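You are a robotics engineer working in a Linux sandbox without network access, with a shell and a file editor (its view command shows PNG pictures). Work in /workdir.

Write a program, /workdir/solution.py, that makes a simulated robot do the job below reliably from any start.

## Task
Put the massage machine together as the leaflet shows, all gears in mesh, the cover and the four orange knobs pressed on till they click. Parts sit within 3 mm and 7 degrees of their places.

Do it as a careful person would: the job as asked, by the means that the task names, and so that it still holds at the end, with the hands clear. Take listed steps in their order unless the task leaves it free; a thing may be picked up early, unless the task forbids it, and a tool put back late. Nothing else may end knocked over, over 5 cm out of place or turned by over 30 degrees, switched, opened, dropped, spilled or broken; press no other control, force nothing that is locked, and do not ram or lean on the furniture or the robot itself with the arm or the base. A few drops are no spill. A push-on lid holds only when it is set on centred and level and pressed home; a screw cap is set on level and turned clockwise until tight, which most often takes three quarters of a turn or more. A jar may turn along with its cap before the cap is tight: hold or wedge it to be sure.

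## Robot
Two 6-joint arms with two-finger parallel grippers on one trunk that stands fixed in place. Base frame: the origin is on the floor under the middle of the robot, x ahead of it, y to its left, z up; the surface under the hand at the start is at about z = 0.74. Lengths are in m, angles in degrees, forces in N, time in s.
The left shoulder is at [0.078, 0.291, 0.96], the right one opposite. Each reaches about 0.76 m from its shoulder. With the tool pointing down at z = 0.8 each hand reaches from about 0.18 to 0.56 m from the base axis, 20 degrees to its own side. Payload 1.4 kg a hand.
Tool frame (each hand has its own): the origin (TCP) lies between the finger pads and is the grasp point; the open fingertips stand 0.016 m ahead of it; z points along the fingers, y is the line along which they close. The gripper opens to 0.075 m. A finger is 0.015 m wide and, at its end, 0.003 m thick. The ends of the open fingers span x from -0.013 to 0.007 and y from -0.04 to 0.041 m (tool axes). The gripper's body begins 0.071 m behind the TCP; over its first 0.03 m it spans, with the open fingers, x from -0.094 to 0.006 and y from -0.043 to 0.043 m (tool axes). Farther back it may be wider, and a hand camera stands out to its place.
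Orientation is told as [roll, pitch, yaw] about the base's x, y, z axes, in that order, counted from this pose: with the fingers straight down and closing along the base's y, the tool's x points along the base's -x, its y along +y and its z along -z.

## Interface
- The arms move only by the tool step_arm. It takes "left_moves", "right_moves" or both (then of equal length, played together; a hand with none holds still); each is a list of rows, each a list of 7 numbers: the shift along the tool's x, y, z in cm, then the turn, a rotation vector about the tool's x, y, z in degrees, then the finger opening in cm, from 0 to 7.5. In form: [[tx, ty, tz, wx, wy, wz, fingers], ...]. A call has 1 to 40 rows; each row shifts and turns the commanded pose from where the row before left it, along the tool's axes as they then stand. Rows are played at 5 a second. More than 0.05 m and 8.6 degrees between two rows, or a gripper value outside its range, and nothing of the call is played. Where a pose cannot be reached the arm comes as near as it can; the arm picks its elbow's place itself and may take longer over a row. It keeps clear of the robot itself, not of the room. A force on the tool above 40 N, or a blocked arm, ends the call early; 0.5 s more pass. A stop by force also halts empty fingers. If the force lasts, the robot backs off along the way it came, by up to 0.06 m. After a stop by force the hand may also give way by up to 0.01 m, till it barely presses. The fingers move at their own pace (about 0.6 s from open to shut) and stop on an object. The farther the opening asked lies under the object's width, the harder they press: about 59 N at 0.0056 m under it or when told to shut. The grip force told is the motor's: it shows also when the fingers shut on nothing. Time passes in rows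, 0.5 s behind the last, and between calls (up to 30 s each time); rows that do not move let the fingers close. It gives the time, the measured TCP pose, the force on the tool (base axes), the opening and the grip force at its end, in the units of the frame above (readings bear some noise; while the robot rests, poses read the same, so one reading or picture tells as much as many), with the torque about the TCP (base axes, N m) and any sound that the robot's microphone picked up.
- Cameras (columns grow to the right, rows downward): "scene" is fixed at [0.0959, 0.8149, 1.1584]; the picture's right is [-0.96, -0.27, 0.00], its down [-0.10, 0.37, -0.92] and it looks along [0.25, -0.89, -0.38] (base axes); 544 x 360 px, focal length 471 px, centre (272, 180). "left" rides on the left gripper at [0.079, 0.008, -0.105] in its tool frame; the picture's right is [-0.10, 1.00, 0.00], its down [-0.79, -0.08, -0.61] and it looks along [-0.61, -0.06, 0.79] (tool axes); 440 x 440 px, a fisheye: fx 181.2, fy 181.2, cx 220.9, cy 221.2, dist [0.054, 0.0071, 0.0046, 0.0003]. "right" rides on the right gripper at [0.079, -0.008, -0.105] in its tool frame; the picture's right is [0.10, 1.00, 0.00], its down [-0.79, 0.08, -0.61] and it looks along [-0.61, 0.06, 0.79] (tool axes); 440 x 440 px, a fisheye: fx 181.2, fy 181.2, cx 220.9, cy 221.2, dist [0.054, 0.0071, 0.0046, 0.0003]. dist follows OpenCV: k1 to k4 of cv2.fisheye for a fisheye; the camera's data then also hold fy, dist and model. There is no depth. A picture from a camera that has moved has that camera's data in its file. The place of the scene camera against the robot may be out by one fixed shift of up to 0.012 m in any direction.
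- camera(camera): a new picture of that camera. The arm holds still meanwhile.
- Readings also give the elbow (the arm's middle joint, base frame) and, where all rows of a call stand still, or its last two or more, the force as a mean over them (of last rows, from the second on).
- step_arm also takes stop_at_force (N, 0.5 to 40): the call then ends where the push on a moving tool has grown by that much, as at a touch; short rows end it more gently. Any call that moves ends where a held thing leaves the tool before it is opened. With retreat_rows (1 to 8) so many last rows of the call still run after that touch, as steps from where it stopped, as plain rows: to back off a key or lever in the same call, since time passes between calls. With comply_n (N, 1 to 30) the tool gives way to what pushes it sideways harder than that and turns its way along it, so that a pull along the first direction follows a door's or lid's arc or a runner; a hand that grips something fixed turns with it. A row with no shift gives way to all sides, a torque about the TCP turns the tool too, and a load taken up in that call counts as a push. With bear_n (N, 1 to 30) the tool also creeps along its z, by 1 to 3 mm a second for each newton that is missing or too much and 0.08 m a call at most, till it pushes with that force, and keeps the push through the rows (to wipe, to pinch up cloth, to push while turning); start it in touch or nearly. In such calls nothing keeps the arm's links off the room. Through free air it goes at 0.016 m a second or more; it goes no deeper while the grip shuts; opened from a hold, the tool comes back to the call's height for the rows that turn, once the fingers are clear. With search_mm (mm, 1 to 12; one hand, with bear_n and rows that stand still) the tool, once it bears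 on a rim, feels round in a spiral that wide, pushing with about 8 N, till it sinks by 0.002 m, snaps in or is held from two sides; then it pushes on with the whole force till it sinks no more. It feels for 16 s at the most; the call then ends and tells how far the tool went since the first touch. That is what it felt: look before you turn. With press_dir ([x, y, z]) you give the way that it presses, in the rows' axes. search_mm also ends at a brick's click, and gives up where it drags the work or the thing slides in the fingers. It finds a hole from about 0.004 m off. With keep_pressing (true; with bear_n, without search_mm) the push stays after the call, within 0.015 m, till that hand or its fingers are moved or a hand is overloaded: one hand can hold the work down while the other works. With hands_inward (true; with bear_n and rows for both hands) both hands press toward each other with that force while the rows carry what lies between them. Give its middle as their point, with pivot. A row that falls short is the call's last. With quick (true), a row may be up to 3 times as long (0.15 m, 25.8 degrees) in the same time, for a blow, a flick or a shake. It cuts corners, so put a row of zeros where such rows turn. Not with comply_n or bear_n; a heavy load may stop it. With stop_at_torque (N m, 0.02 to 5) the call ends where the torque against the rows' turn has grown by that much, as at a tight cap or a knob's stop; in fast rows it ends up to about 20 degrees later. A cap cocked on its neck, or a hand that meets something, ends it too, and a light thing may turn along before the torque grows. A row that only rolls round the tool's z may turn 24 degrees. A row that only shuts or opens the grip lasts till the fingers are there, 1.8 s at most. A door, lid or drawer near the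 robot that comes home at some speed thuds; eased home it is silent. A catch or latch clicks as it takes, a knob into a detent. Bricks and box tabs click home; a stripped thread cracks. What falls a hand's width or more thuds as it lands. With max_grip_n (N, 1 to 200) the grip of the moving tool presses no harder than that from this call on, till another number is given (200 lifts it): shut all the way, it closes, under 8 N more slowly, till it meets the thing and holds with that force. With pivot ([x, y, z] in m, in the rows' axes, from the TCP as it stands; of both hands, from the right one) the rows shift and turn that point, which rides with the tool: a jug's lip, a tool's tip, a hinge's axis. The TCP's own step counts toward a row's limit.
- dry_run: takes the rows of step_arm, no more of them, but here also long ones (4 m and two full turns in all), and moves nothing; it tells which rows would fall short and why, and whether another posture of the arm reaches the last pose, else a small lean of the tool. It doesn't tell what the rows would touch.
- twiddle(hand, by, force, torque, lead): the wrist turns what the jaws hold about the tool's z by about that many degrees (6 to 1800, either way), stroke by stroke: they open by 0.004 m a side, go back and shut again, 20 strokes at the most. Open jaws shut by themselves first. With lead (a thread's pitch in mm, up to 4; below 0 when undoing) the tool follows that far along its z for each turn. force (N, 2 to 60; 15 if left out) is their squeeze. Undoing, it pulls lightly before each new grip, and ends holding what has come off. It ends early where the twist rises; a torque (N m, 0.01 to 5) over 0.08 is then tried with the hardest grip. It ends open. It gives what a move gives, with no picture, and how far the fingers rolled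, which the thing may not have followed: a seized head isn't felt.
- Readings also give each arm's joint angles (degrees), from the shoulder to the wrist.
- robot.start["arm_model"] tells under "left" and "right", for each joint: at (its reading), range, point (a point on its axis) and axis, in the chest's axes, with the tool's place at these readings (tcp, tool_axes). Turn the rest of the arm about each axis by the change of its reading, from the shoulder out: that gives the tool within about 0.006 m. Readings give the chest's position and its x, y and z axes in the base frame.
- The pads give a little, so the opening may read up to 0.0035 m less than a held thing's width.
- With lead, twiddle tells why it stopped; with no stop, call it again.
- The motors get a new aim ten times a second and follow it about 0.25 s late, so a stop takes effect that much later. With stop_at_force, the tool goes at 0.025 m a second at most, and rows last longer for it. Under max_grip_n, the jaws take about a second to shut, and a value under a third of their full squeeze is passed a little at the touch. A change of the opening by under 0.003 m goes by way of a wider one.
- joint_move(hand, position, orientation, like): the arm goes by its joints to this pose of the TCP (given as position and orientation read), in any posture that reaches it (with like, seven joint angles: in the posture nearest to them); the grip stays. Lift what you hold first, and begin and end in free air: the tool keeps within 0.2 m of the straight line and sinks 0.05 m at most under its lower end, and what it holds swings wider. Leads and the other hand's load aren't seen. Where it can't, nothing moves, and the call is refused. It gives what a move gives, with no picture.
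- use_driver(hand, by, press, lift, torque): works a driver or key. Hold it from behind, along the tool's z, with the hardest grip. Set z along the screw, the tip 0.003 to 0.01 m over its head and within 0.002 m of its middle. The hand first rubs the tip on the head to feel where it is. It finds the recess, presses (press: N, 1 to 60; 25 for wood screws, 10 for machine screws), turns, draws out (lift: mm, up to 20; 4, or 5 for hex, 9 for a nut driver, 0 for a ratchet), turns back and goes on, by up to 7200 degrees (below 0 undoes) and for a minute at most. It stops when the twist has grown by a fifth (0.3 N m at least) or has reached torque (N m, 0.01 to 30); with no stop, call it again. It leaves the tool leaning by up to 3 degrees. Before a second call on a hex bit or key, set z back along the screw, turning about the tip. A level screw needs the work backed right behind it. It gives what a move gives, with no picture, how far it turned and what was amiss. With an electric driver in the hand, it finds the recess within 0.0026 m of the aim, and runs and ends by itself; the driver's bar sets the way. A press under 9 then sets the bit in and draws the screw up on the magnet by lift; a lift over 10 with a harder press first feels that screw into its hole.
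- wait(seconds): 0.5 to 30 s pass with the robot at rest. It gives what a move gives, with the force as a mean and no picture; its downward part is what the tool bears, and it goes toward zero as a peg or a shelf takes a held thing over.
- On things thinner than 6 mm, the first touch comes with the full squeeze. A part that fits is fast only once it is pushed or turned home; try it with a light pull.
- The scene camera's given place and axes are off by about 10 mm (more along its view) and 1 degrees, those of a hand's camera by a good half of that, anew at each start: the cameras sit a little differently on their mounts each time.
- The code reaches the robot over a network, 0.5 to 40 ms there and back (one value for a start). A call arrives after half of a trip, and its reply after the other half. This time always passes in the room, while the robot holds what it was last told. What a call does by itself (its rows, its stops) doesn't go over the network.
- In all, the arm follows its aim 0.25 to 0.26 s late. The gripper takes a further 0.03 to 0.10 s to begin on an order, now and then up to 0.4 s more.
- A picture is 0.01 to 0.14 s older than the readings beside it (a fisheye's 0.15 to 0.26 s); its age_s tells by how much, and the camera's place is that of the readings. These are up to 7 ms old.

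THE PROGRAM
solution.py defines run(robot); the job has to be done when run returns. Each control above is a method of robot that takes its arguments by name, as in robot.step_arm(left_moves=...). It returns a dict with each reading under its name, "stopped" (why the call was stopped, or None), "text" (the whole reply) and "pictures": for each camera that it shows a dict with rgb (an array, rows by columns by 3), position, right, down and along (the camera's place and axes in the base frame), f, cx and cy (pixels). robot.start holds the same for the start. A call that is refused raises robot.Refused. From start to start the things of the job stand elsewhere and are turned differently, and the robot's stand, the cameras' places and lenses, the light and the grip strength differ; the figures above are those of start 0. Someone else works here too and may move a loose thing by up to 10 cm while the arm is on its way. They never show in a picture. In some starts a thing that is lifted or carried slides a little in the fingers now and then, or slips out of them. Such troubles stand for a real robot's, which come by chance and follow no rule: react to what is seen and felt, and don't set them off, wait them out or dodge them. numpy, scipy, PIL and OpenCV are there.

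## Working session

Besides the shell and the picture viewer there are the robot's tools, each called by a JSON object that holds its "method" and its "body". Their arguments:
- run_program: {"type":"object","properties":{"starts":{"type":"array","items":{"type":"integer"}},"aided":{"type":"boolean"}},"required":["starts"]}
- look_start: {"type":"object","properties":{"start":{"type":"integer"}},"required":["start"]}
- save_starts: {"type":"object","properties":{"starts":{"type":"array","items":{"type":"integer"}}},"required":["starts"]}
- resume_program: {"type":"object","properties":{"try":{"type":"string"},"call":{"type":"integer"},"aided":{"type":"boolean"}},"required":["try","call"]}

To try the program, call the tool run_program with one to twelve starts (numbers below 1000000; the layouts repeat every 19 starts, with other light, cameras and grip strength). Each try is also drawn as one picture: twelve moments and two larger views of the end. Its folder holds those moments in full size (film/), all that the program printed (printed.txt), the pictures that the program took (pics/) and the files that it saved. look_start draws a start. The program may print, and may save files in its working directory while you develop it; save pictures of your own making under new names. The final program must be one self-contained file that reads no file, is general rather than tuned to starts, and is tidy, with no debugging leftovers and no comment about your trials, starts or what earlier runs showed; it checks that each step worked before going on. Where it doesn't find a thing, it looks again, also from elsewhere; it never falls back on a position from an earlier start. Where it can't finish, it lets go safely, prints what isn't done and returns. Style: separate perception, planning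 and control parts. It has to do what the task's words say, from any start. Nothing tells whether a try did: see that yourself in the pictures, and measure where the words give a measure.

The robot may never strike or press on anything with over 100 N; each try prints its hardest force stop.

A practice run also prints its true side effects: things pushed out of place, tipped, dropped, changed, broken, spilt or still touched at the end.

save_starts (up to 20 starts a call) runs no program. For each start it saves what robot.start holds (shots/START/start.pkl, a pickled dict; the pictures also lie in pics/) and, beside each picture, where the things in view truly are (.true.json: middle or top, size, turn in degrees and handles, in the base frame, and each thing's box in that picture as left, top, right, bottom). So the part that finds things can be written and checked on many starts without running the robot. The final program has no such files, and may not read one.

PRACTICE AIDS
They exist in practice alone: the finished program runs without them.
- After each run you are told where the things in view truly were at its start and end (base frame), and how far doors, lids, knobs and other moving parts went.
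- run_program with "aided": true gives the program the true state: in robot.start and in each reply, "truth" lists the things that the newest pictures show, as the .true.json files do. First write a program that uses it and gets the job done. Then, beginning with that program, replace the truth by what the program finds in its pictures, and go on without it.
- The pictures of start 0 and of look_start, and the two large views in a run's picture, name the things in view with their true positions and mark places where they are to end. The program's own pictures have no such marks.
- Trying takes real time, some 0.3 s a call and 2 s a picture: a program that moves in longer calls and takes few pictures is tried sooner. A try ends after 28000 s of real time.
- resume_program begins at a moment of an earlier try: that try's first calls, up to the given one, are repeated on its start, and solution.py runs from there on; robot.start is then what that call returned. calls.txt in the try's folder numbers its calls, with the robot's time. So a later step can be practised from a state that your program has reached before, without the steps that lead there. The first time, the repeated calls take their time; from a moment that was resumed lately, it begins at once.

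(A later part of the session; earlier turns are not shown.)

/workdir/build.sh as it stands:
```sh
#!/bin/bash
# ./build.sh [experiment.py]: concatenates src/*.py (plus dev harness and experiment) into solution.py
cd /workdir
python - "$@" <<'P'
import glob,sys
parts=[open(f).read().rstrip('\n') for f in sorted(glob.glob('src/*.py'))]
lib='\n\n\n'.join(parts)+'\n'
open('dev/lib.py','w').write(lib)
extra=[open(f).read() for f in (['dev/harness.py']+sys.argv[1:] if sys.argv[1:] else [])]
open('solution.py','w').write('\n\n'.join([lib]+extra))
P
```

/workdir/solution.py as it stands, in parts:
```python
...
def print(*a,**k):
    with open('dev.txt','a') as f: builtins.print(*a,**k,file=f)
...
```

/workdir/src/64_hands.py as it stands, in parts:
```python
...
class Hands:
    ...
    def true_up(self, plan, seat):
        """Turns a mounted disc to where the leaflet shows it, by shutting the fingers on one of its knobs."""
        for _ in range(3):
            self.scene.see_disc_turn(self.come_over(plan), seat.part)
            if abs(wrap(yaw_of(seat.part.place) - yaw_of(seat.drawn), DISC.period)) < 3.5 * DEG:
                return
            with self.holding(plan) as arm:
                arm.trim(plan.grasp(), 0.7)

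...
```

```bash
cd /workdir; python dev/sum.py 40 2>&1 | cut -c1-330; for s in 0 1 3 7 9 11 14 18; do echo == $s; awk '/SPOIL/,0' runs/040_start$s/dev.txt | grep -E "SPOIL|MEND|TRUE UP|disc turn|Trying|Stopp|stopped" | cut -c1-140; done
```

```text
0:  batR0w:b motR0:b idlL0:b idlR50*: idlR10:b driL0:b driL20:b covR0:nn!b disL0:b disL0:b knoR10:bp! knoL10:bp! knoL0:bp! knoR-8:!b houL0*: houL-4*: houL0*: houL0*:
1:  houL0*: batR30w:b motL0:b idlL0:b idlR40*: idlL10:b driL20:b driR40*: driR20:b houL0*: covR20:nn!b disL0:b disL20:b knoL0:bp! knoL10:!b knoR10:bp! houR10*: knoL20:gbp! houL0*: houL-8*: houL0*: houL0*:
3:  batR0w:b motL0:<#63{'stopped': 'stopped in row 1 (left hand): the held thing left the too> idlL0:b idlR0:bw knoR-4*:lg knoR-4*:lg driL0:b driR0:b covR0:nn!b disL0:b disL-8:b knoL0:bp! knoL0:bp! knoR0:bp! knoL-8:lgbp! houL0*: houL0*: houL0*: houL0*:
7:  batR30*: batR20w:bw motL40*: motR0:b idlR20:b idlL0*: idlR0:bw driR50*:g driR20:gb driR40:bn covR0:nn!b disR0:b disR20:b knoR0:bp! knoR0:bp! knoR0:bp! knoR10:bp! houR0*: houR0*: houR0*: houR0*:
9:  batR40*: batR0w:b motR20:b idlR20:b idlR50*:g idlR10:b driL40*: driR0:b driR40*:g driR0:bn covR10:nn!b disL30:b disL50*:g disR10:b knoR20:bp! knoR20:bp! knoR10:bp! knoL20*: knoR10:bp! houR-16*: houR10*: houR20*: houR10*:
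11:  batR50*: [the right hand cannot reach there.] batR50*: batR20:b motR30:gb idlR20:b idlL20:b driL30:b driR30:b covR10:nnbwbbnb!w disL10:b disL30:b knoL10:bp! knoR10:!b knoR10:bp!l knoL30:gbwbwbp! houL-4*: houR0*: houR-4*: houR0*:
14:  batR20w:b motL0:b idlL30:b idlR30:b driL20:b driL30:b covR10:nn!b disL0:b disL0:b knoL0:bp! knoL0:!b knoL10:bp! knoL10:bp! houL0*: houL0*: houL0*: houL0*:
18:  batR10w:b motR20:b idlR10:b idlL0:b knoR-4*:lgl driR0:b driL0:bw covR0:nn!b disR10:b disL0:b knoR0:bp! knoL10:bp! knoL0:bp! knoL-8:lgbp! houR0*: houL0*: houR0*: houR0*:
== 0
SPOIL
TRUE UP at [-88.6   5.5] want -10.9
  #354 disc turn 176.8 -> 176.5 true-est [ 0.2  0.  -0.2  0.5  0. ]
  #363 disc turn 176.5 -> 172.4 true-est [ 0.2  0.  -0.2  0.6  0. ]
TRUE UP at [ 58.4 -28.9] want 86.5
  #366 disc turn 96.8 -> 95.4 true-est [-0.1  0.  -0.2 -0.4  0. ]
  #374 disc turn 95.4 -> 92.0 true-est [-0.1  0.  -0.2 -0.   0. ]
  #382 disc turn 92.0 -> 90.9 true-est [-0.1  0.  -0.2  0.1  0. ]
MEND
TRUE UP at [-89.2   0. ] want 0.0
  #391 disc turn 172.4 -> 173.3 true-est [ 0.2  0.  -0.2  0.7  0. ]
  #399 disc turn 173.3 -> 177.0 true-est [ 0.2  0.  -0.2  1.   0. ]
TRUE UP at [ 63.9 -28.8] want 97.5
  #402 disc turn 90.9 -> 89.6 true-est [-0.1  0.  -0.2  0.4  0. ]
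  #410 disc turn 89.6 -> 93.7 true-est [ 0.9  0.  -0.2  0.3  0. ]
  #418 disc turn 93.7 -> 94.7 true-est [ 0.9  1.  -0.2  0.3  0. ]
== 1
SPOIL
TRUE UP at [-88.6  -5.5] want 11.0
  #411 disc turn 1.0 -> 1.1 true-est [-0.9 -0.2 -0.2  0.9  0. ]
  #419 disc turn 1.1 -> 3.8 true-est [-1.   0.8 -0.2  0.2  0. ]
  #430 disc turn 3.8 -> 5.2 true-est [-0.9 -0.2 -0.2  0.8  0. ]
TRUE UP at [ 67.9 -27.9] want 105.5
  #443 disc turn 95.8 -> 94.7 true-est [-0.1  0.1 -0.2  0.3  0. ]
  #454 disc turn 94.7 -> 97.9 true-est [-0.1  1.1 -0.2  0.1  0. ]
  #462 disc turn 97.9 -> 100.2 true-est [-0.1  1.1 -0.2 -0.2  0. ]
MEND
TRUE UP at [-89.2   0. ] want 0.0
  #474 disc turn 5.2 -> 5.6 true-est [ 0.1 -0.1 -0.2  0.4  0. ]
  #483 disc turn 5.6 -> 2.8 true-est [ 0.   0.9 -0.2  0.2  0. ]
TRUE UP at [ 63.9 -28.8] want 97.5
  #486 disc turn 100.2 -> 102.4 true-est [-0.1  1.1 -0.2 -0.4  0. ]
  #494 disc turn 102.4 -> 99.5 true-est [-0.1  1.1 -0.2 -0.5  0. ]
== 3
SPOIL
TRUE UP at [-88.8  -4.2] want 8.3
  #381 disc turn 3.2 -> 3.1 true-est [-0.9 -0.9 -0.2 -0.1  0. ]
  #392 disc turn 3.1 -> 5.5 true-est [ 0.1 -0.9 -0.2  0.5  0. ]
TRUE UP at [ 59.5 -29. ] want 88.8
  #395 disc turn -82.4 -> -83.6 true-est [ 0.9  0.9 -0.2  0.6  0. ]
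  #405 disc turn -83.6 -> -87.1 true-est [-0.1 -0.1 -0.2  0.1  0. ]
  #413 disc turn -87.1 -> -89.7 true-est [-0.1 -0.1 -0.2 -0.3  0. ]
MEND
TRUE UP at [-89.2   0. ] want 0.0
  #416 disc turn 5.5 -> 5.5 true-est [ 0.1 -0.9 -0.2  0.5  0. ]
  #427 disc turn 5.5 -> 4.2 true-est [ 0.1 -0.9 -0.2  0.8  0. ]
  #435 disc turn 4.2 -> 3.3 true-est [ 0.1 -0.9 -0.2  0.7  0. ]
TRUE UP at [ 63.9 -28.8] want 97.5
  #438 disc turn -89.7 -> -89.5 true-est [-0.1 -0.1 -0.2 -0.5  0. ]
  #449 disc turn -89.5 -> -88.2 true-est [ 0.9  0.9 -0.2  1.2  0. ]
  #458 disc turn -88.2 -> -87.3 true-est [ 0.9  0.9 -0.2  0.3  0. ]
== 7
SPOIL
TRUE UP at [-88.8   4.5] want -9.0
  #416 disc turn 176.8 -> 178.2 true-est [ 0.1  0.1 -0.2  0.8  0. ]
  #427 disc turn 178.2 -> 176.5 true-est [ 0.1  0.1 -0.2  0.5  0. ]
  #438 disc turn 176.5 -> 175.3 true-est [ 0.1  0.1 -0.2  0.7  0. ]
TRUE UP at [ 60. -29.] want 89.6
  #449 disc turn -81.9 -> -82.1 true-est [-0.1 -0.1 -0.2  0.1  0. ]
  #460 disc turn -82.1 -> -85.6 true-est [-0.1 -0.1 -0.2  0.6  0. ]
  #468 disc turn -85.6 -> -87.1 true-est [-0.1 -0.1 -0.2  0.1  0. ]
MEND
TRUE UP at [-89.2   0. ] want 0.0
  #471 disc turn 175.3 -> 174.6 true-est [ 0.1  0.1 -0.2  0.4  0. ]
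  #479 disc turn 174.6 -> 178.9 true-est [ 0.1 -0.9 -0.2  0.1  0. ]
TRUE UP at [ 63.9 -28.8] want 97.5
  #482 disc turn -87.1 -> -87.1 true-est [-0.1 -0.1 -0.2  0.1  0. ]
  #490 disc turn -87.1 -> -85.0 true-est [ 0.9 -0.1 -0.2  0.   0. ]
== 9
SPOIL
TRUE UP at [-31.4  -3.7] want -7.4
  #447 disc turn 177.9 -> 176.1 true-est [ 0.1  0.1 -0.2  0.9  0. ]
TRUE UP at [ 69.  -27.6] want 107.8
  #450 disc turn -82.2 -> -82.0 true-est [-1.1  0.9 -0.2  1.   0. ]
  #461 disc turn -82.0 -> -76.9 true-est [-0.1  0.9 -0.2  0.9  0. ]
  #469 disc turn -76.9 -> -74.6 true-est [-0.1  0.9 -0.2  0.6  0. ]
MEND
TRUE UP at [-89.2   0. ] want 0.0
  #472 disc turn 176.1 -> 175.8 true-est [ 0.1  0.1 -0.2  1.2  0. ]
  #482 disc turn 175.8 -> 178.1 true-est [-0.9 -0.9 -0.2  0.9  0. ]
TRUE UP at [ 63.9 -28.8] want 97.5
  #485 disc turn -74.6 -> -75.2 true-est [-0.1  0.9 -0.2  1.2  0. ]
  #494 disc turn -75.2 -> -78.5 true-est [-0.1  0.9 -0.2  0.5  0. ]
  #502 disc turn -78.5 -> -79.5 true-est [-0.1  0.9 -0.2  0.5  0. ]
== 11
SPOIL
TRUE UP at [-88.6  -5.5] want 11.0
  #406 disc turn 2.6 -> 1.4 true-est [-0.9 -0.  -0.2  0.6  0. ]
  #417 disc turn 1.4 -> 6.5 true-est [-0.9  0.  -0.2  0.5  0. ]
  #425 disc turn 6.5 -> 8.7 true-est [-0.9 -1.  -0.2  0.3  0. ]
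TRUE UP at [62.1 28.9] want 86.2
  #429 disc turn -81.6 -> -80.6 true-est [-0.1 -0.  -0.2  0.6  0. ]
  #440 disc turn -80.6 -> -82.9 true-est [-0.1 -1.  -0.2 -0.1  0. ]
  #448 disc turn -82.9 -> -86.1 true-est [-0.1 -0.  -0.2  0.1  0. ]
MEND
TRUE UP at [-31.1   0. ] want 0.0
  #457 disc turn 8.7 -> 9.1 true-est [-0.9 -1.  -0.2 -0.1  0. ]
  #467 disc turn 9.1 -> 0.8 true-est [-0.9 -0.  -0.2  0.2  0. ]
TRUE UP at [ 63.9 -28.8] want 97.5
  #470 disc turn -86.1 -> -88.2 true-est [-0.1 -0.  -0.2  0.2  0. ]
  #478 disc turn -88.2 -> -85.5 true-est [-0.1 -0.  -0.2  0.5  0. ]
== 14
SPOIL
TRUE UP at [-88.9   4.1] want -8.1
  #339 disc turn 178.0 -> 177.9 true-est [-0.9  1.  -0.2  0.1  0. ]
  #350 disc turn 177.9 -> 176.3 true-est [ 0.1  1.  -0.2 -0.3  0. ]
  #359 disc turn 176.3 -> 174.5 true-est [ 0.1  1.  -0.2  0.5  0. ]
TRUE UP at [ 59.1 -29. ] want 87.9
  #362 disc turn 97.7 -> 96.7 true-est [ 0.9 -1.  -0.2  0.3  0. ]
  #370 disc turn 96.7 -> 92.7 true-est [ 0.9 -0.  -0.2 -0.7  0. ]
  #381 disc turn 92.7 -> 90.3 true-est [-0.1 -0.  -0.2 -0.3  0. ]
MEND
TRUE UP at [-89.2   0. ] want 0.0
  #384 disc turn 174.5 -> 174.9 true-est [ 0.1  1.  -0.2  0.1  0. ]
  #392 disc turn 174.9 -> 177.0 true-est [ 0.1 -0.  -0.2  0.   0. ]
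TRUE UP at [ 63.9 -28.8] want 97.5
  #395 disc turn 90.3 -> 90.3 true-est [-0.1 -0.  -0.2 -0.3  0. ]
  #406 disc turn 90.3 -> 92.5 true-est [ 0.9 -0.  -0.2 -0.5  0. ]
  #414 disc turn 92.5 -> 93.4 true-est [ 0.9  1.  -0.2 -0.4  0. ]
== 18
SPOIL
TRUE UP at [-88.8  -4.5] want 9.0
  #372 disc turn -2.2 -> 0.7 true-est [ 0.1  0.1 -0.2 -0.7  0. ]
  #383 disc turn 0.7 -> 4.4 true-est [ 0.1  1.1 -0.2 -0.4  0. ]
  #391 disc turn 4.4 -> 5.2 true-est [ 0.1  0.1 -0.2 -0.2  0. ]
TRUE UP at [ 68.6 -27.7] want 107.0
  #404 disc turn -85.1 -> -86.0 true-est [-0.1 -0.1 -0.2 -1.   0. ]
  #413 disc turn -86.0 -> -80.4 true-est [-0.1 -0.1 -0.2 -0.6  0. ]
  #421 disc turn -80.4 -> -77.0 true-est [-0.1 -0.1 -0.2 -1.   0. ]
MEND
TRUE UP at [-89.2   0. ] want 0.0
  #431 disc turn 5.2 -> 3.7 true-est [ 1.1  0.1 -0.2  0.3  0. ]
  #439 disc turn 3.7 -> 1.3 true-est [ 0.1  1.1 -0.2 -0.3  0. ]
TRUE UP at [ 63.9 -28.8] want 97.5
  #442 disc turn -77.0 -> -76.0 true-est [-0.   0.9 -0.2 -0.   0. ]
  #450 disc turn -76.0 -> -78.7 true-est [ 1.   0.8 -0.2 -0.3  0. ]
  #461 disc turn -78.7 -> -80.6 true-est [ 0.9 -0.2 -0.2 -0.4  0. ]
```

```bash
cd /workdir; sed -i 's/DISC.period)) < 3.5 \* DEG/DISC.period)) < 4 * DEG/' src/64_hands.py; rm -rf src_v9; cp -r src src_v9; ./build.sh; cp solution.py solution_v9_clean.py; ./build.sh dev/none.py
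```

```text
(no output)
```

{"method": "run_program", "body": {"starts": [158,159,160,161,162,163,164,165,166,167,168,169]}}

```text
start 158: the program ran to its end; ended at 681 s after 416 calls; force stops 0; side effects: none; picture: runs/041_start158/film.png
truly, at the start (base frame, m): machine housing middle [0.461, -0.01, 0.765], turned -90.0 degrees; gear motor middle [0.584, 0.042, 0.76], turned -81.0 degrees; battery pack middle [0.647, -0.002, 0.757], turned -110.0 degrees; idler gear middle [0.548, 0.138, 0.75], turned 16.0 degrees; drive gear middle [0.631, 0.133, 0.761], turned -99.0 degrees; kneading disc middle [0.53, 0.233, 0.751], turned 8.0 degrees; idler gear middle [0.607, -0.247, 0.75], turned -40.0 degrees; drive gear middle [0.6, -0.08, 0.761], turned -90.0 degrees; kneading disc middle [0.378, 0.179, 0.751], turned -93.0 degrees; massage knob middle [0.393, 0.257, 0.753], turned -176.0 degrees; massage knob middle [0.345, 0.018, 0.753], turned -24.0 degrees; massage knob middle [0.637, -0.186, 0.753], turned -41.0 degrees; massage knob middle [0.324, -0.108, 0.753], turned -160.0 degrees; machine cover middle [0.434, -0.29, 0.752], turned -20.0 degrees
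truly, at the end (base frame, m): machine housing middle [0.461, -0.01, 0.765], turned -90.0 degrees; kneading disc middle [0.462, -0.07, 0.809], turned 11.0 degrees; kneading disc middle [0.461, 0.051, 0.809], turned -90.0 degrees; massage knob middle [0.461, 0.022, 0.819], turned 111.0 degrees; massage knob middle [0.49, -0.065, 0.819], turned -7.0 degrees; massage knob middle [0.434, -0.075, 0.819], turned -22.0 degrees; massage knob middle [0.461, 0.079, 0.819], turned -101.0 degrees; machine cover middle [0.461, -0.01, 0.798], turned 90.0 degrees; green plug middle [0.559, -0.674, 0.748], turned 1.0 degrees

start 159: the program ran to its end; ended at 709 s after 427 calls; force stops 0; side effects: none; picture: runs/041_start159/film.png
truly, at the start (base frame, m): machine housing middle [0.453, -0.203, 0.765], turned -88.0 degrees; gear motor middle [0.631, 0.106, 0.76], turned 128.0 degrees; battery pack middle [0.611, -0.067, 0.757], turned 3.0 degrees; idler gear middle [0.492, 0.171, 0.75], turned -112.0 degrees; drive gear middle [0.614, 0.015, 0.761], turned 0.0 degrees; kneading disc middle [0.488, 0.025, 0.751], turned -90.0 degrees; idler gear middle [0.595, -0.143, 0.75], turned 126.0 degrees; drive gear middle [0.719, -0.43, 0.761], turned -105.0 degrees; kneading disc middle [0.372, 0.089, 0.751], turned -68.0 degrees; massage knob middle [0.313, -0.175, 0.753], turned 87.0 degrees; massage knob middle [0.398, -0.015, 0.753], turned 37.0 degrees; massage knob middle [0.33, -0.002, 0.753], turned 56.0 degrees; massage knob middle [0.32, -0.119, 0.753], turned -129.0 degrees; machine cover middle [0.474, -0.443, 0.752], turned 171.0 degrees
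truly, at the end (base frame, m): machine housing middle [0.453, -0.203, 0.765], turned -88.0 degrees; gear motor middle [0.48, -0.187, 0.767], turned 39.0 degrees; battery pack middle [0.41, -0.205, 0.764], turned 92.0 degrees; idler gear middle [0.453, -0.218, 0.777], turned -116.0 degrees; kneading disc middle [0.455, -0.263, 0.809], turned -169.0 degrees; idler gear middle [0.452, -0.188, 0.777], turned 106.0 degrees; drive gear middle [0.45, -0.142, 0.788], turned 93.0 degrees; kneading disc middle [0.451, -0.142, 0.809], turned 93.0 degrees; massage knob middle [0.427, -0.269, 0.819], turned 14.0 degrees; massage knob middle [0.452, -0.171, 0.819], turned -51.0 degrees; massage knob middle [0.449, -0.114, 0.819], turned 136.0 degrees; massage knob middle [0.483, -0.258, 0.819], turned 85.0 degrees; machine cover middle [0.453, -0.203, 0.798], turned 92.0 degrees

start 160: the program ran to its end; ended at 638 s after 410 calls; force stops 0; side effects: none; picture: runs/041_start160/film.png
truly, at the start (base frame, m): machine housing middle [0.311, -0.06, 0.765], turned -90.0 degrees; gear motor middle [0.472, -0.017, 0.76], turned -95.0 degrees; battery pack middle [0.503, -0.251, 0.757], turned 111.0 degrees; idler gear middle [0.443, 0.209, 0.75], turned -81.0 degrees; drive gear middle [0.458, 0.115, 0.761], turned -32.0 degrees; kneading disc middle [0.338, 0.125, 0.751], turned -90.0 degrees; idler gear middle [0.506, -0.322, 0.75], turned 123.0 degrees; drive gear middle [0.466, -0.174, 0.761], turned -91.0 degrees; kneading disc middle [0.227, 0.135, 0.751], turned -102.0 degrees; massage knob middle [0.238, 0.24, 0.753], turned -2.0 degrees; massage knob middle [0.19, -0.021, 0.753], turned 100.0 degrees; massage knob middle [0.281, -0.206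, 0.753], turned -147.0 degrees; massage knob middle [0.21, -0.328, 0.753], turned 80.0 degrees; machine cover middle [0.348, -0.371, 0.752], turned 73.0 degrees; machine leaflet middle [0.639, 0.045, 0.873], turned -95.0 degrees
truly, at the end (base frame, m): machine housing middle [0.311, -0.06, 0.765], turned -90.0 degrees; kneading disc middle [0.31, -0.12, 0.809], turned -170.0 degrees; kneading disc middle [0.311, 0.0, 0.809], turned -90.0 degrees; massage knob middle [0.282, -0.125, 0.819], turned 134.0 degrees; massage knob middle [0.311, 0.029, 0.819], turned -8.0 degrees; massage knob middle [0.311, -0.028, 0.819], turned 18.0 degrees; massage knob middle [0.338, -0.115, 0.819], turned 81.0 degrees; machine cover middle [0.311, -0.06, 0.798], turned 90.0 degrees; green plug middle [0.409, -0.724, 0.748], turned 1.0 degrees; black plug middle [0.493, -0.726, 0.748], turned 1.0 degrees

start 161: the program ran to its end; ended at 876 s after 480 calls; force stops 0; side effects: none; picture: runs/041_start161/film.png
truly, at the start (base frame, m): machine housing middle [0.508, -0.111, 0.765], turned -88.0 degrees; gear motor middle [0.363, 0.058, 0.76], turned 20.0 degrees; battery pack middle [0.694, -0.258, 0.757], turned 179.0 degrees; idler gear middle [0.446, 0.069, 0.75], turned 137.0 degrees; drive gear middle [0.653, 0.149, 0.761], turned -177.0 degrees; kneading disc middle [0.657, 0.01, 0.751], turned -82.0 degrees; idler gear middle [0.708, -0.386, 0.75], turned 59.0 degrees; drive gear middle [0.662, -0.116, 0.761], turned -20.0 degrees; kneading disc middle [0.418, 0.21, 0.751], turned 115.0 degrees; massage knob middle [0.368, -0.076, 0.753], turned 85.0 degrees; massage knob middle [0.573, 0.176, 0.753], turned -153.0 degrees; massage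 knob middle [0.377, -0.14, 0.753], turned 106.0 degrees; massage knob middle [0.381, -0.205, 0.753], turned 81.0 degrees; machine cover middle [0.511, -0.377, 0.752], turned -14.0 degrees
truly, at the end (base frame, m): machine housing middle [0.508, -0.111, 0.765], turned -88.0 degrees; kneading disc middle [0.51, -0.171, 0.809], turned -170.0 degrees; kneading disc middle [0.505, -0.05, 0.809], turned 90.0 degrees; massage knob middle [0.505, -0.022, 0.819], turned 162.0 degrees; massage knob middle [0.538, -0.166, 0.819], turned -136.0 degrees; massage knob middle [0.505, -0.079, 0.819], turned 180.0 degrees; massage knob middle [0.482, -0.175, 0.819], turned 98.0 degrees; machine cover middle [0.508, -0.111, 0.798], turned -88.0 degrees

start 162: the program ran to its end; ended at 467 s after 314 calls; force stops 0; side effects: none; picture: runs/041_start162/film.png
truly, at the start (base frame, m): machine housing middle [0.411, -0.01, 0.765], turned -90.0 degrees; gear motor middle [0.553, 0.003, 0.76], turned -104.0 degrees; battery pack middle [0.541, -0.241, 0.757], turned -22.0 degrees; idler gear middle [0.434, 0.274, 0.75], turned 170.0 degrees; drive gear middle [0.591, 0.273, 0.761], turned 75.0 degrees; kneading disc middle [0.431, 0.179, 0.751], turned -94.0 degrees; idler gear middle [0.49, -0.171, 0.75], turned 59.0 degrees; drive gear middle [0.596, -0.086, 0.761], turned -72.0 degrees; kneading disc middle [0.312, 0.213, 0.751], turned -172.0 degrees; massage knob middle [0.593, 0.197, 0.753], turned 128.0 degrees; massage knob middle [0.296, 0.06, 0.753], turned 34.0 degrees; massage knob middle [0.292, -0.043, 0.753], turned 85.0 degrees; massage knob middle [0.281, -0.118, 0.753], turned 74.0 degrees; machine cover middle [0.348,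 -0.296, 0.752], turned 174.0 degrees
truly, at the end (base frame, m): machine housing middle [0.411, -0.01, 0.765], turned -90.0 degrees; kneading disc middle [0.411, -0.07, 0.809], turned -170.0 degrees; kneading disc middle [0.411, 0.05, 0.809], turned -88.0 degrees; massage knob middle [0.383, -0.075, 0.819], turned 129.0 degrees; massage knob middle [0.439, -0.066, 0.819], turned -114.0 degrees; massage knob middle [0.411, 0.079, 0.819], turned 146.0 degrees; massage knob middle [0.412, 0.022, 0.819], turned 148.0 degrees; machine cover middle [0.411, -0.01, 0.798], turned 90.0 degrees; green plug middle [0.509, -0.674, 0.748], turned 1.0 degrees

start 163: the program ran to its end; ended at 571 s after 365 calls; force stops 0; side effects: none; picture: runs/041_start163/film.png
truly, at the start (base frame, m): machine housing middle [0.454, -0.045, 0.765], turned -90.0 degrees; gear motor middle [0.588, -0.023, 0.76], turned -39.0 degrees; battery pack middle [0.723, -0.332, 0.757], turned 137.0 degrees; idler gear middle [0.59, 0.192, 0.75], turned -105.0 degrees; drive gear middle [0.615, 0.108, 0.761], turned -29.0 degrees; kneading disc middle [0.479, 0.175, 0.751], turned -101.0 degrees; idler gear middle [0.619, -0.3, 0.75], turned -91.0 degrees; drive gear middle [0.636, -0.113, 0.761], turned -78.0 degrees; kneading disc middle [0.37, 0.125, 0.751], turned -90.0 degrees; massage knob middle [0.33, 0.018, 0.753], turned 69.0 degrees; massage knob middle [0.317, -0.058, 0.753], turned 122.0 degrees; massage knob middle [0.372, 0.201, 0.753], turned 88.0 degrees; massage knob middle [0.335, -0.13, 0.753], turned 145.0 degrees; machine cover middle [0.46, -0.278, 0.752], turned 9.0 degrees
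truly, at the end (base frame, m): machine housing middle [0.455, -0.045, 0.765], turned -90.0 degrees; kneading disc middle [0.455, 0.014, 0.809], turned -90.0 degrees; kneading disc middle [0.455, -0.106, 0.809], turned 11.0 degrees; massage knob middle [0.483, -0.1, 0.819], turned 99.0 degrees; massage knob middle [0.455, -0.014, 0.819], turned -147.0 degrees; massage knob middle [0.455, 0.043, 0.819], turned -5.0 degrees; massage knob middle [0.427, -0.111, 0.819], turned 27.0 degrees; machine cover middle [0.455, -0.045, 0.798], turned -90.0 degrees

start 164: the program ran to its end; ended at 499 s after 353 calls; force stops 0; side effects: none; picture: runs/041_start164/film.png
truly, at the start (base frame, m): machine housing middle [0.367, -0.024, 0.765], turned -94.0 degrees; gear motor middle [0.553, 0.021, 0.76], turned 173.0 degrees; battery pack middle [0.495, -0.13, 0.757], turned -163.0 degrees; idler gear middle [0.551, 0.106, 0.75], turned 120.0 degrees; drive gear middle [0.488, 0.291, 0.761], turned -159.0 degrees; kneading disc middle [0.383, 0.175, 0.751], turned -95.0 degrees; idler gear middle [0.491, -0.198, 0.75], turned 143.0 degrees; drive gear middle [0.644, -0.268, 0.761], turned -59.0 degrees; kneading disc middle [0.251, 0.182, 0.751], turned -92.0 degrees; massage knob middle [0.394, 0.26, 0.753], turned 55.0 degrees; massage knob middle [0.525, 0.171, 0.753], turned -96.0 degrees; massage knob middle [0.222, -0.021, 0.753], turned 101.0 degrees; massage knob middle [0.224, -0.178, 0.753], turned 31.0 degrees; machine cover middle [0.347, -0.289, 0.752], turned 92.0 degrees; machine leaflet middle [0.697, 0.015, 0.873], turned -91.0 degrees
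truly, at the end (base frame, m): machine housing middle [0.367, -0.024, 0.765], turned -94.0 degrees; kneading disc middle [0.372, 0.037, 0.809], turned -93.0 degrees; kneading disc middle [0.363, -0.084, 0.809], turned -175.0 degrees; massage knob middle [0.37, 0.008, 0.819], turned -41.0 degrees; massage knob middle [0.374, 0.065, 0.819], turned 124.0 degrees; massage knob middle [0.335, -0.086, 0.819], turned -53.0 degrees; massage knob middle [0.391, -0.082, 0.819], turned 43.0 degrees; machine cover middle [0.367, -0.024, 0.798], turned 86.0 degrees; green plug middle [0.459, -0.674, 0.748], turned 1.0 degrees; black plug middle [0.543, -0.676, 0.748], turned 1.0 degrees

start 165: the program ran to its end; ended at 574 s after 378 calls; force stops 0; side effects: none; picture: runs/041_start165/film.png
truly, at the start (base frame, m): machine housing middle [0.361, -0.01, 0.765], turned -90.0 degrees; gear motor middle [0.545, 0.192, 0.76], turned 43.0 degrees; battery pack middle [0.494, -0.338, 0.757], turned -88.0 degrees; idler gear middle [0.498, -0.071, 0.75], turned 83.0 degrees; drive gear middle [0.509, 0.093, 0.761], turned -95.0 degrees; kneading disc middle [0.42, 0.329, 0.751], turned 179.0 degrees; idler gear middle [0.595, -0.289, 0.75], turned 113.0 degrees; drive gear middle [0.508, -0.163, 0.761], turned -35.0 degrees; kneading disc middle [0.257, 0.177, 0.751], turned -89.0 degrees; massage knob middle [0.339, 0.301, 0.753], turned -147.0 degrees; massage knob middle [0.382, 0.15, 0.753], turned -13.0 degrees; massage knob middle [0.226, -0.018, 0.753], turned -35.0 degrees; massage knob middle [0.248, -0.086, 0.753], turned 96.0 degrees; machine cover middle [0.324, -0.217, 0.752], turned -2.0 degrees; machine leaflet middle [0.697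, 0.056, 0.873], turned -89.0 degrees
truly, at the end (base frame, m): machine housing middle [0.361, -0.01, 0.765], turned -90.0 degrees; kneading disc middle [0.361, -0.071, 0.809], turned -168.0 degrees; kneading disc middle [0.361, 0.05, 0.809], turned -91.0 degrees; massage knob middle [0.361, 0.021, 0.819], turned 106.0 degrees; massage knob middle [0.362, 0.078, 0.819], turned -166.0 degrees; massage knob middle [0.388, -0.065, 0.819], turned -106.0 degrees; massage knob middle [0.333, -0.076, 0.819], turned 114.0 degrees; machine cover middle [0.361, -0.01, 0.798], turned -90.0 degrees; green plug middle [0.459, -0.674, 0.748], turned 1.0 degrees; black plug middle [0.543, -0.676, 0.748], turned 1.0 degrees

start 166: the program ran to its end; ended at 491 s after 335 calls; force stops 0; side effects: none; picture: runs/041_start166/film.png
truly, at the start (base frame, m): machine housing middle [0.405, 0.078, 0.765], turned -91.0 degrees; gear motor middle [0.518, 0.092, 0.76], turned -108.0 degrees; battery pack middle [0.574, -0.128, 0.757], turned 83.0 degrees; idler gear middle [0.585, 0.072, 0.75], turned -58.0 degrees; drive gear middle [0.579, 0.201, 0.761], turned -91.0 degrees; kneading disc middle [0.484, 0.302, 0.751], turned -178.0 degrees; idler gear middle [0.628, -0.219, 0.75], turned -59.0 degrees; drive gear middle [0.564, -0.019, 0.761], turned 174.0 degrees; kneading disc middle [0.407, 0.439, 0.751], turned 173.0 degrees; massage knob middle [0.333, 0.321, 0.753], turned 57.0 degrees; massage knob middle [0.277, 0.204, 0.753], turned -166.0 degrees; massage knob middle [0.28, 0.113, 0.753], turned 117.0 degrees; massage knob middle [0.276, 0.028, 0.753], turned 103.0 degrees; machine cover middle [0.37, -0.148, 0.752], turned -3.0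 degrees
truly, at the end (base frame, m): machine housing middle [0.405, 0.078, 0.765], turned -90.0 degrees; kneading disc middle [0.406, 0.138, 0.809], turned -91.0 degrees; kneading disc middle [0.405, 0.018, 0.809], turned -174.0 degrees; massage knob middle [0.405, 0.11, 0.819], turned -19.0 degrees; massage knob middle [0.406, 0.167, 0.819], turned 57.0 degrees; massage knob middle [0.433, 0.021, 0.819], turned -125.0 degrees; massage knob middle [0.376, 0.015, 0.819], turned -90.0 degrees; machine cover middle [0.405, 0.078, 0.798], turned -91.0 degrees; green plug middle [0.509, -0.574, 0.748], turned 1.0 degrees

start 167: the program ran to its end; ended at 541 s after 349 calls; force stops 0; side effects: none; picture: runs/041_start167/film.png
truly, at the start (base frame, m): machine housing middle [0.461, -0.06, 0.765], turned -90.0 degrees; gear motor middle [0.591, -0.043, 0.76], turned 170.0 degrees; battery pack middle [0.58, -0.231, 0.757], turned -159.0 degrees; idler gear middle [0.519, 0.119, 0.75], turned 52.0 degrees; drive gear middle [0.636, 0.246, 0.761], turned -31.0 degrees; kneading disc middle [0.485, 0.243, 0.751], turned -52.0 degrees; idler gear middle [0.654, -0.216, 0.75], turned 161.0 degrees; drive gear middle [0.594, -0.141, 0.761], turned -89.0 degrees; kneading disc middle [0.355, 0.207, 0.751], turned 82.0 degrees; massage knob middle [0.32, 0.095, 0.753], turned -126.0 degrees; massage knob middle [0.429, 0.099, 0.753], turned -145.0 degrees; massage knob middle [0.339, 0.0, 0.753], turned 105.0 degrees; massage knob middle [0.329, -0.091, 0.753], turned 88.0 degrees; machine cover middle [0.415, -0.318, 0.752], turned 101.0 degrees
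truly, at the end (base frame, m): machine housing middle [0.461, -0.06, 0.765], turned -90.0 degrees; kneading disc middle [0.461, 0.001, 0.809], turned 91.0 degrees; kneading disc middle [0.461, -0.12, 0.809], turned 11.0 degrees; massage knob middle [0.461, -0.028, 0.819], turned -35.0 degrees; massage knob middle [0.489, -0.115, 0.819], turned 158.0 degrees; massage knob middle [0.433, -0.126, 0.819], turned 122.0 degrees; massage knob middle [0.461, 0.029, 0.819], turned -4.0 degrees; machine cover middle [0.461, -0.06, 0.798], turned 90.0 degrees

start 168: the program ran to its end; ended at 575 s after 365 calls; force stops 0; side effects: none; picture: runs/041_start168/film.png
truly, at the start (base frame, m): machine housing middle [0.411, 0.04, 0.765], turned -90.0 degrees; gear motor middle [0.536, 0.139, 0.76], turned 176.0 degrees; battery pack middle [0.541, -0.297, 0.757], turned -73.0 degrees; idler gear middle [0.494, 0.375, 0.75], turned -165.0 degrees; drive gear middle [0.56, -0.045, 0.761], turned 42.0 degrees; kneading disc middle [0.441, 0.261, 0.751], turned -94.0 degrees; idler gear middle [0.607, -0.179, 0.75], turned 37.0 degrees; drive gear middle [0.702, -0.226, 0.761], turned -135.0 degrees; kneading disc middle [0.32, 0.28, 0.751], turned 32.0 degrees; massage knob middle [0.286, 0.14, 0.753], turned 94.0 degrees; massage knob middle [0.276, 0.076, 0.753], turned -10.0 degrees; massage knob middle [0.285, 0.006, 0.753], turned 101.0 degrees; massage knob middle [0.29, -0.046, 0.753], turned 109.0 degrees; machine cover middle [0.384, -0.173, 0.752], turned -2.0 degrees; machine leaflet middle [0.74, 0.117, 0.873], turned -91.0 degrees
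truly, at the end (base frame, m): machine housing middle [0.411, 0.04, 0.765], turned -90.0 degrees; kneading disc middle [0.411, 0.101, 0.809], turned -90.0 degrees; kneading disc middle [0.412, -0.02, 0.809], turned 4.0 degrees; massage knob middle [0.411, 0.129, 0.819], turned -55.0 degrees; massage knob middle [0.412, 0.072, 0.819], turned 5.0 degrees; massage knob middle [0.44, -0.018, 0.819], turned -172.0 degrees; massage knob middle [0.383, -0.022, 0.819], turned -102.0 degrees; machine cover middle [0.411, 0.04, 0.798], turned -90.0 degrees; green plug middle [0.509, -0.624, 0.748], turned 1.0 degrees

start 169: the program ran to its end; ended at 628 s after 398 calls; force stops 0; side effects: none; picture: runs/041_start169/film.png
truly, at the start (base frame, m): machine housing middle [0.468, -0.119, 0.765], turned -89.0 degrees; gear motor middle [0.614, 0.069, 0.76], turned -159.0 degrees; battery pack middle [0.638, -0.268, 0.757], turned -31.0 degrees; idler gear middle [0.55, 0.148, 0.75], turned 29.0 degrees; drive gear middle [0.62, -0.014, 0.761], turned 122.0 degrees; kneading disc middle [0.443, 0.213, 0.751], turned 3.0 degrees; idler gear middle [0.621, -0.399, 0.75], turned -90.0 degrees; drive gear middle [0.614, -0.108, 0.761], turned -90.0 degrees; kneading disc middle [0.38, 0.092, 0.751], turned 163.0 degrees; massage knob middle [0.517, 0.063, 0.753], turned -44.0 degrees; massage knob middle [0.341, -0.01, 0.753], turned -43.0 degrees; massage knob middle [0.328, -0.089, 0.753], turned 74.0 degrees; massage knob middle [0.325, -0.144, 0.753], turned 86.0 degrees; machine cover middle [0.44, -0.336, 0.752], turned 6.0 degrees
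truly, at the end (base frame, m): machine housing middle [0.468, -0.119, 0.765], turned -89.0 degrees; kneading disc middle [0.469, -0.179, 0.809], turned 6.0 degrees; kneading disc middle [0.467, -0.059, 0.809], turned 91.0 degrees; massage knob middle [0.498, -0.177, 0.819], turned -45.0 degrees; massage knob middle [0.468, -0.087, 0.819], turned -85.0 degrees; massage knob middle [0.466, -0.03, 0.819], turned 78.0 degrees; massage knob middle [0.441, -0.182, 0.819], turned 100.0 degrees; machine cover middle [0.468, -0.119, 0.798], turned -89.0 degrees
```

```bash
cd /workdir; python dev/sum.py 41 2>&1 | cut -c1-400; grep -h -E "Trying|Stopped|Could not" runs/041_start*/dev.txt | sort | uniq -c
```

```text
158:  batL50w*:g batR0w:b? motL30:gb? idlL10:b? idlR20:b? driR30:gb? driL30:b? covR10:<#201{'stopped': 'stopped in row 6 (right hand): the held thing left the to> [a part slipped out of the right hand.] covR10:nnb!b disL0:b? disL20:b? knoL0:bp! knoL10:bp! knoR10:bp! knoR30:bp! houL-4*: houR10*:
159:  batR30*: batR10w:b? motL40*: motR0:b? idlR20:b? idlL0*: idlR10:b? driR50*: driR0:b? driR40:b? covR0:nn!b disR0:b? disR20:bw? knoR0:bp! knoR0:bp! knoR10:bwp! knoR0:bp! houR0*: houR0*:
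160:  batR0w:b? motR0:b? idlR0:bw? idlL10:b? knoL0*:lg driL0:b? driR0:bw? covR0:nn!b disR0:<#216{'stopped': 'stopped in row 8 (right hand): the held thing left the to> [a part slipped out of the right hand.] disR10:b? disL0:b? knoR0:bwp! knoL0:bp! knoL0:bp! knoR-8:gbp! houR0*: houR0*:
161:  batR40*: batR0w:b? motR20:b? idlR20:b? idlR50*: [the idler was not gripped.] idlR50*:g idlR10:b? driR40*:g driR20:b? driL40*: driR0:b? covR10:nnb!w disL30:b? disL50*: disR10:b? knoR20:bp! knoR20:bp! knoR10:bp! knoL20*: knoR10:bp! houR20*: houR10*:
162:  batR0w:b? motR30:b? idlR0:b? idlL10:b? driL20:b? driR30:b? covR0:nn!b disL0:b? disL20:b? knoL10:bp! knoL0:!b knoL20:!b knoR0:!b houL0*: houR0*:
163:  batR50*: [the right hand cannot reach there.] batR50*: batR30w:bw? motR30:b? idlR20:b? idlL20:b? driL30:b? driR30:b? covR10:nn!b disL10:b? disR0:b? knoR10:bp! knoL10:bp! knoR10:bp! knoR0:bnp! houR10*: houR0*:
164:  batR0w:bwb? motR30:bw? idlR0:b? idlL20:b? driL0:bwb? driR30:b? covR0:nn!b disL0:b? disL0:b? knoL0:bp! knoL0:!b knoR-8:!b knoL-4:g!b houL0*: houR0*:
165:  batR0w:b? motL20:b? idlR0:b? idlR20:bw? knoL20*:lg driR0:b? driL10:b? covR0:nnbwbbnb!w disL0:b? disL10:bn? knoL0:bp! knoL0:bp! knoR10:gbp! knoR10:bp! houR0*: houR0*:
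166:  batR20w:b? motL10:b? idlL30:b? idlR20:b? driL20:b? driL30:b? covR10:nn!b disL0:b? disL0:b? knoL0:!b knoL0:bp! knoL10:bp! knoL10:!b houL0*: houL0*:
167:  batR0w:b? motR30:gb? idlL20:b? idlR30:b? driR20:gb? driL30:bn? covR10:nn!b disL0:b? disR30:b? knoL10:bp! knoR10:bp! knoR10:bp! knoR20:gbp! houR10*: houR0*:
168:  batR10w:b? motL0:b? idlL0:bw? idlR20:b? driR20:b? driR40*: driR0:b? covR10:nnb!w disL0:b? disL0:b? knoL0:bp! knoL0:!b knoL10:bp! knoL10:gbp! houL0*: houL10*:
169:  batR30*: batR0w:b? motL30:b? idlL30:b? idlR30:b? driR30:gb? driL40*: driR0:b? covR0:nn!b disR10:b? disL0*: disR0:b? knoR10:bp! knoR10:bp! knoR10:bp! knoR30:nbnp! houR10*: houR0*:
      2 Trying again, because a part slipped out of the right hand.
      1 Trying again, because the idler was not gripped.
      1 Trying again, because the right hand cannot reach there.
```

```bash
cd /workdir; ./build.sh; python - <<'E'
import ast,re,collections
s=open('/workdir/solution.py').read();t=ast.parse(s)
names=[]
for n in ast.walk(t):
    if isinstance(n,(ast.FunctionDef,ast.ClassDef)): names.append(n.name)
    if isinstance(n,ast.Attribute) and isinstance(n.ctx,ast.Store): names.append(n.attr)
    if isinstance(n,ast.Name) and isinstance(n.ctx,ast.Store): names.append(n.id)
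    if isinstance(n,ast.alias): names.append(n.asname or n.name)
    if isinstance(n,ast.arg): names.append(n.arg)
print([n for n in set(names) if len(re.findall(r'\b'+re.escape(n)+r'\b',s))<2])
print(len(s.splitlines()),max(map(len,s.splitlines())))
E
head -30 solution.py; grep -n "print(" solution.py; grep -n -i -E "run 0|start [0-9]|trial|debug|truth|open\(" solution.py
```

```text
['__call__']
2476 120
"""Assembles the massage machine with two arms and their hand cameras."""
import contextlib
import copy
import dataclasses
import functools
import itertools

import cv2
import numpy as np
from scipy.spatial.transform import Rotation


# ----------------------------------------------------------------------------
# Geometry and kinematics (lengths in mm, angles in radians, poses as 4 x 4)
# ----------------------------------------------------------------------------
DEG = np.pi / 180
SIDE = {"left": 1, "right": -1}
DOWN = np.diag([-1.0, 1.0, -1.0])
TABLE = 740.0
PLATFORM = (800.0, 860.0)  # heights of the slab that carries the arms
WRIST_TO_TCP = np.array([44.0, 0.0, 166.3])
JOINT_LOW = np.radians([-140, -88, -65, -178, -88, -118])
JOINT_HIGH = np.radians([140, 118, 85, -2, 88, 118])


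def rot_x(a):
    c, s = np.cos(a), np.sin(a)
    return np.array([[1, 0, 0], [0, c, -s], [0, s, c]])


2451:                print(f"Trying again, because {trouble}.")
2462:                print(f"Could not withdraw fully, because {trouble}.")
2474:        print(f"Stopped, because {trouble}. Not in place: {', '.join(job.left_to_do())}.")
```

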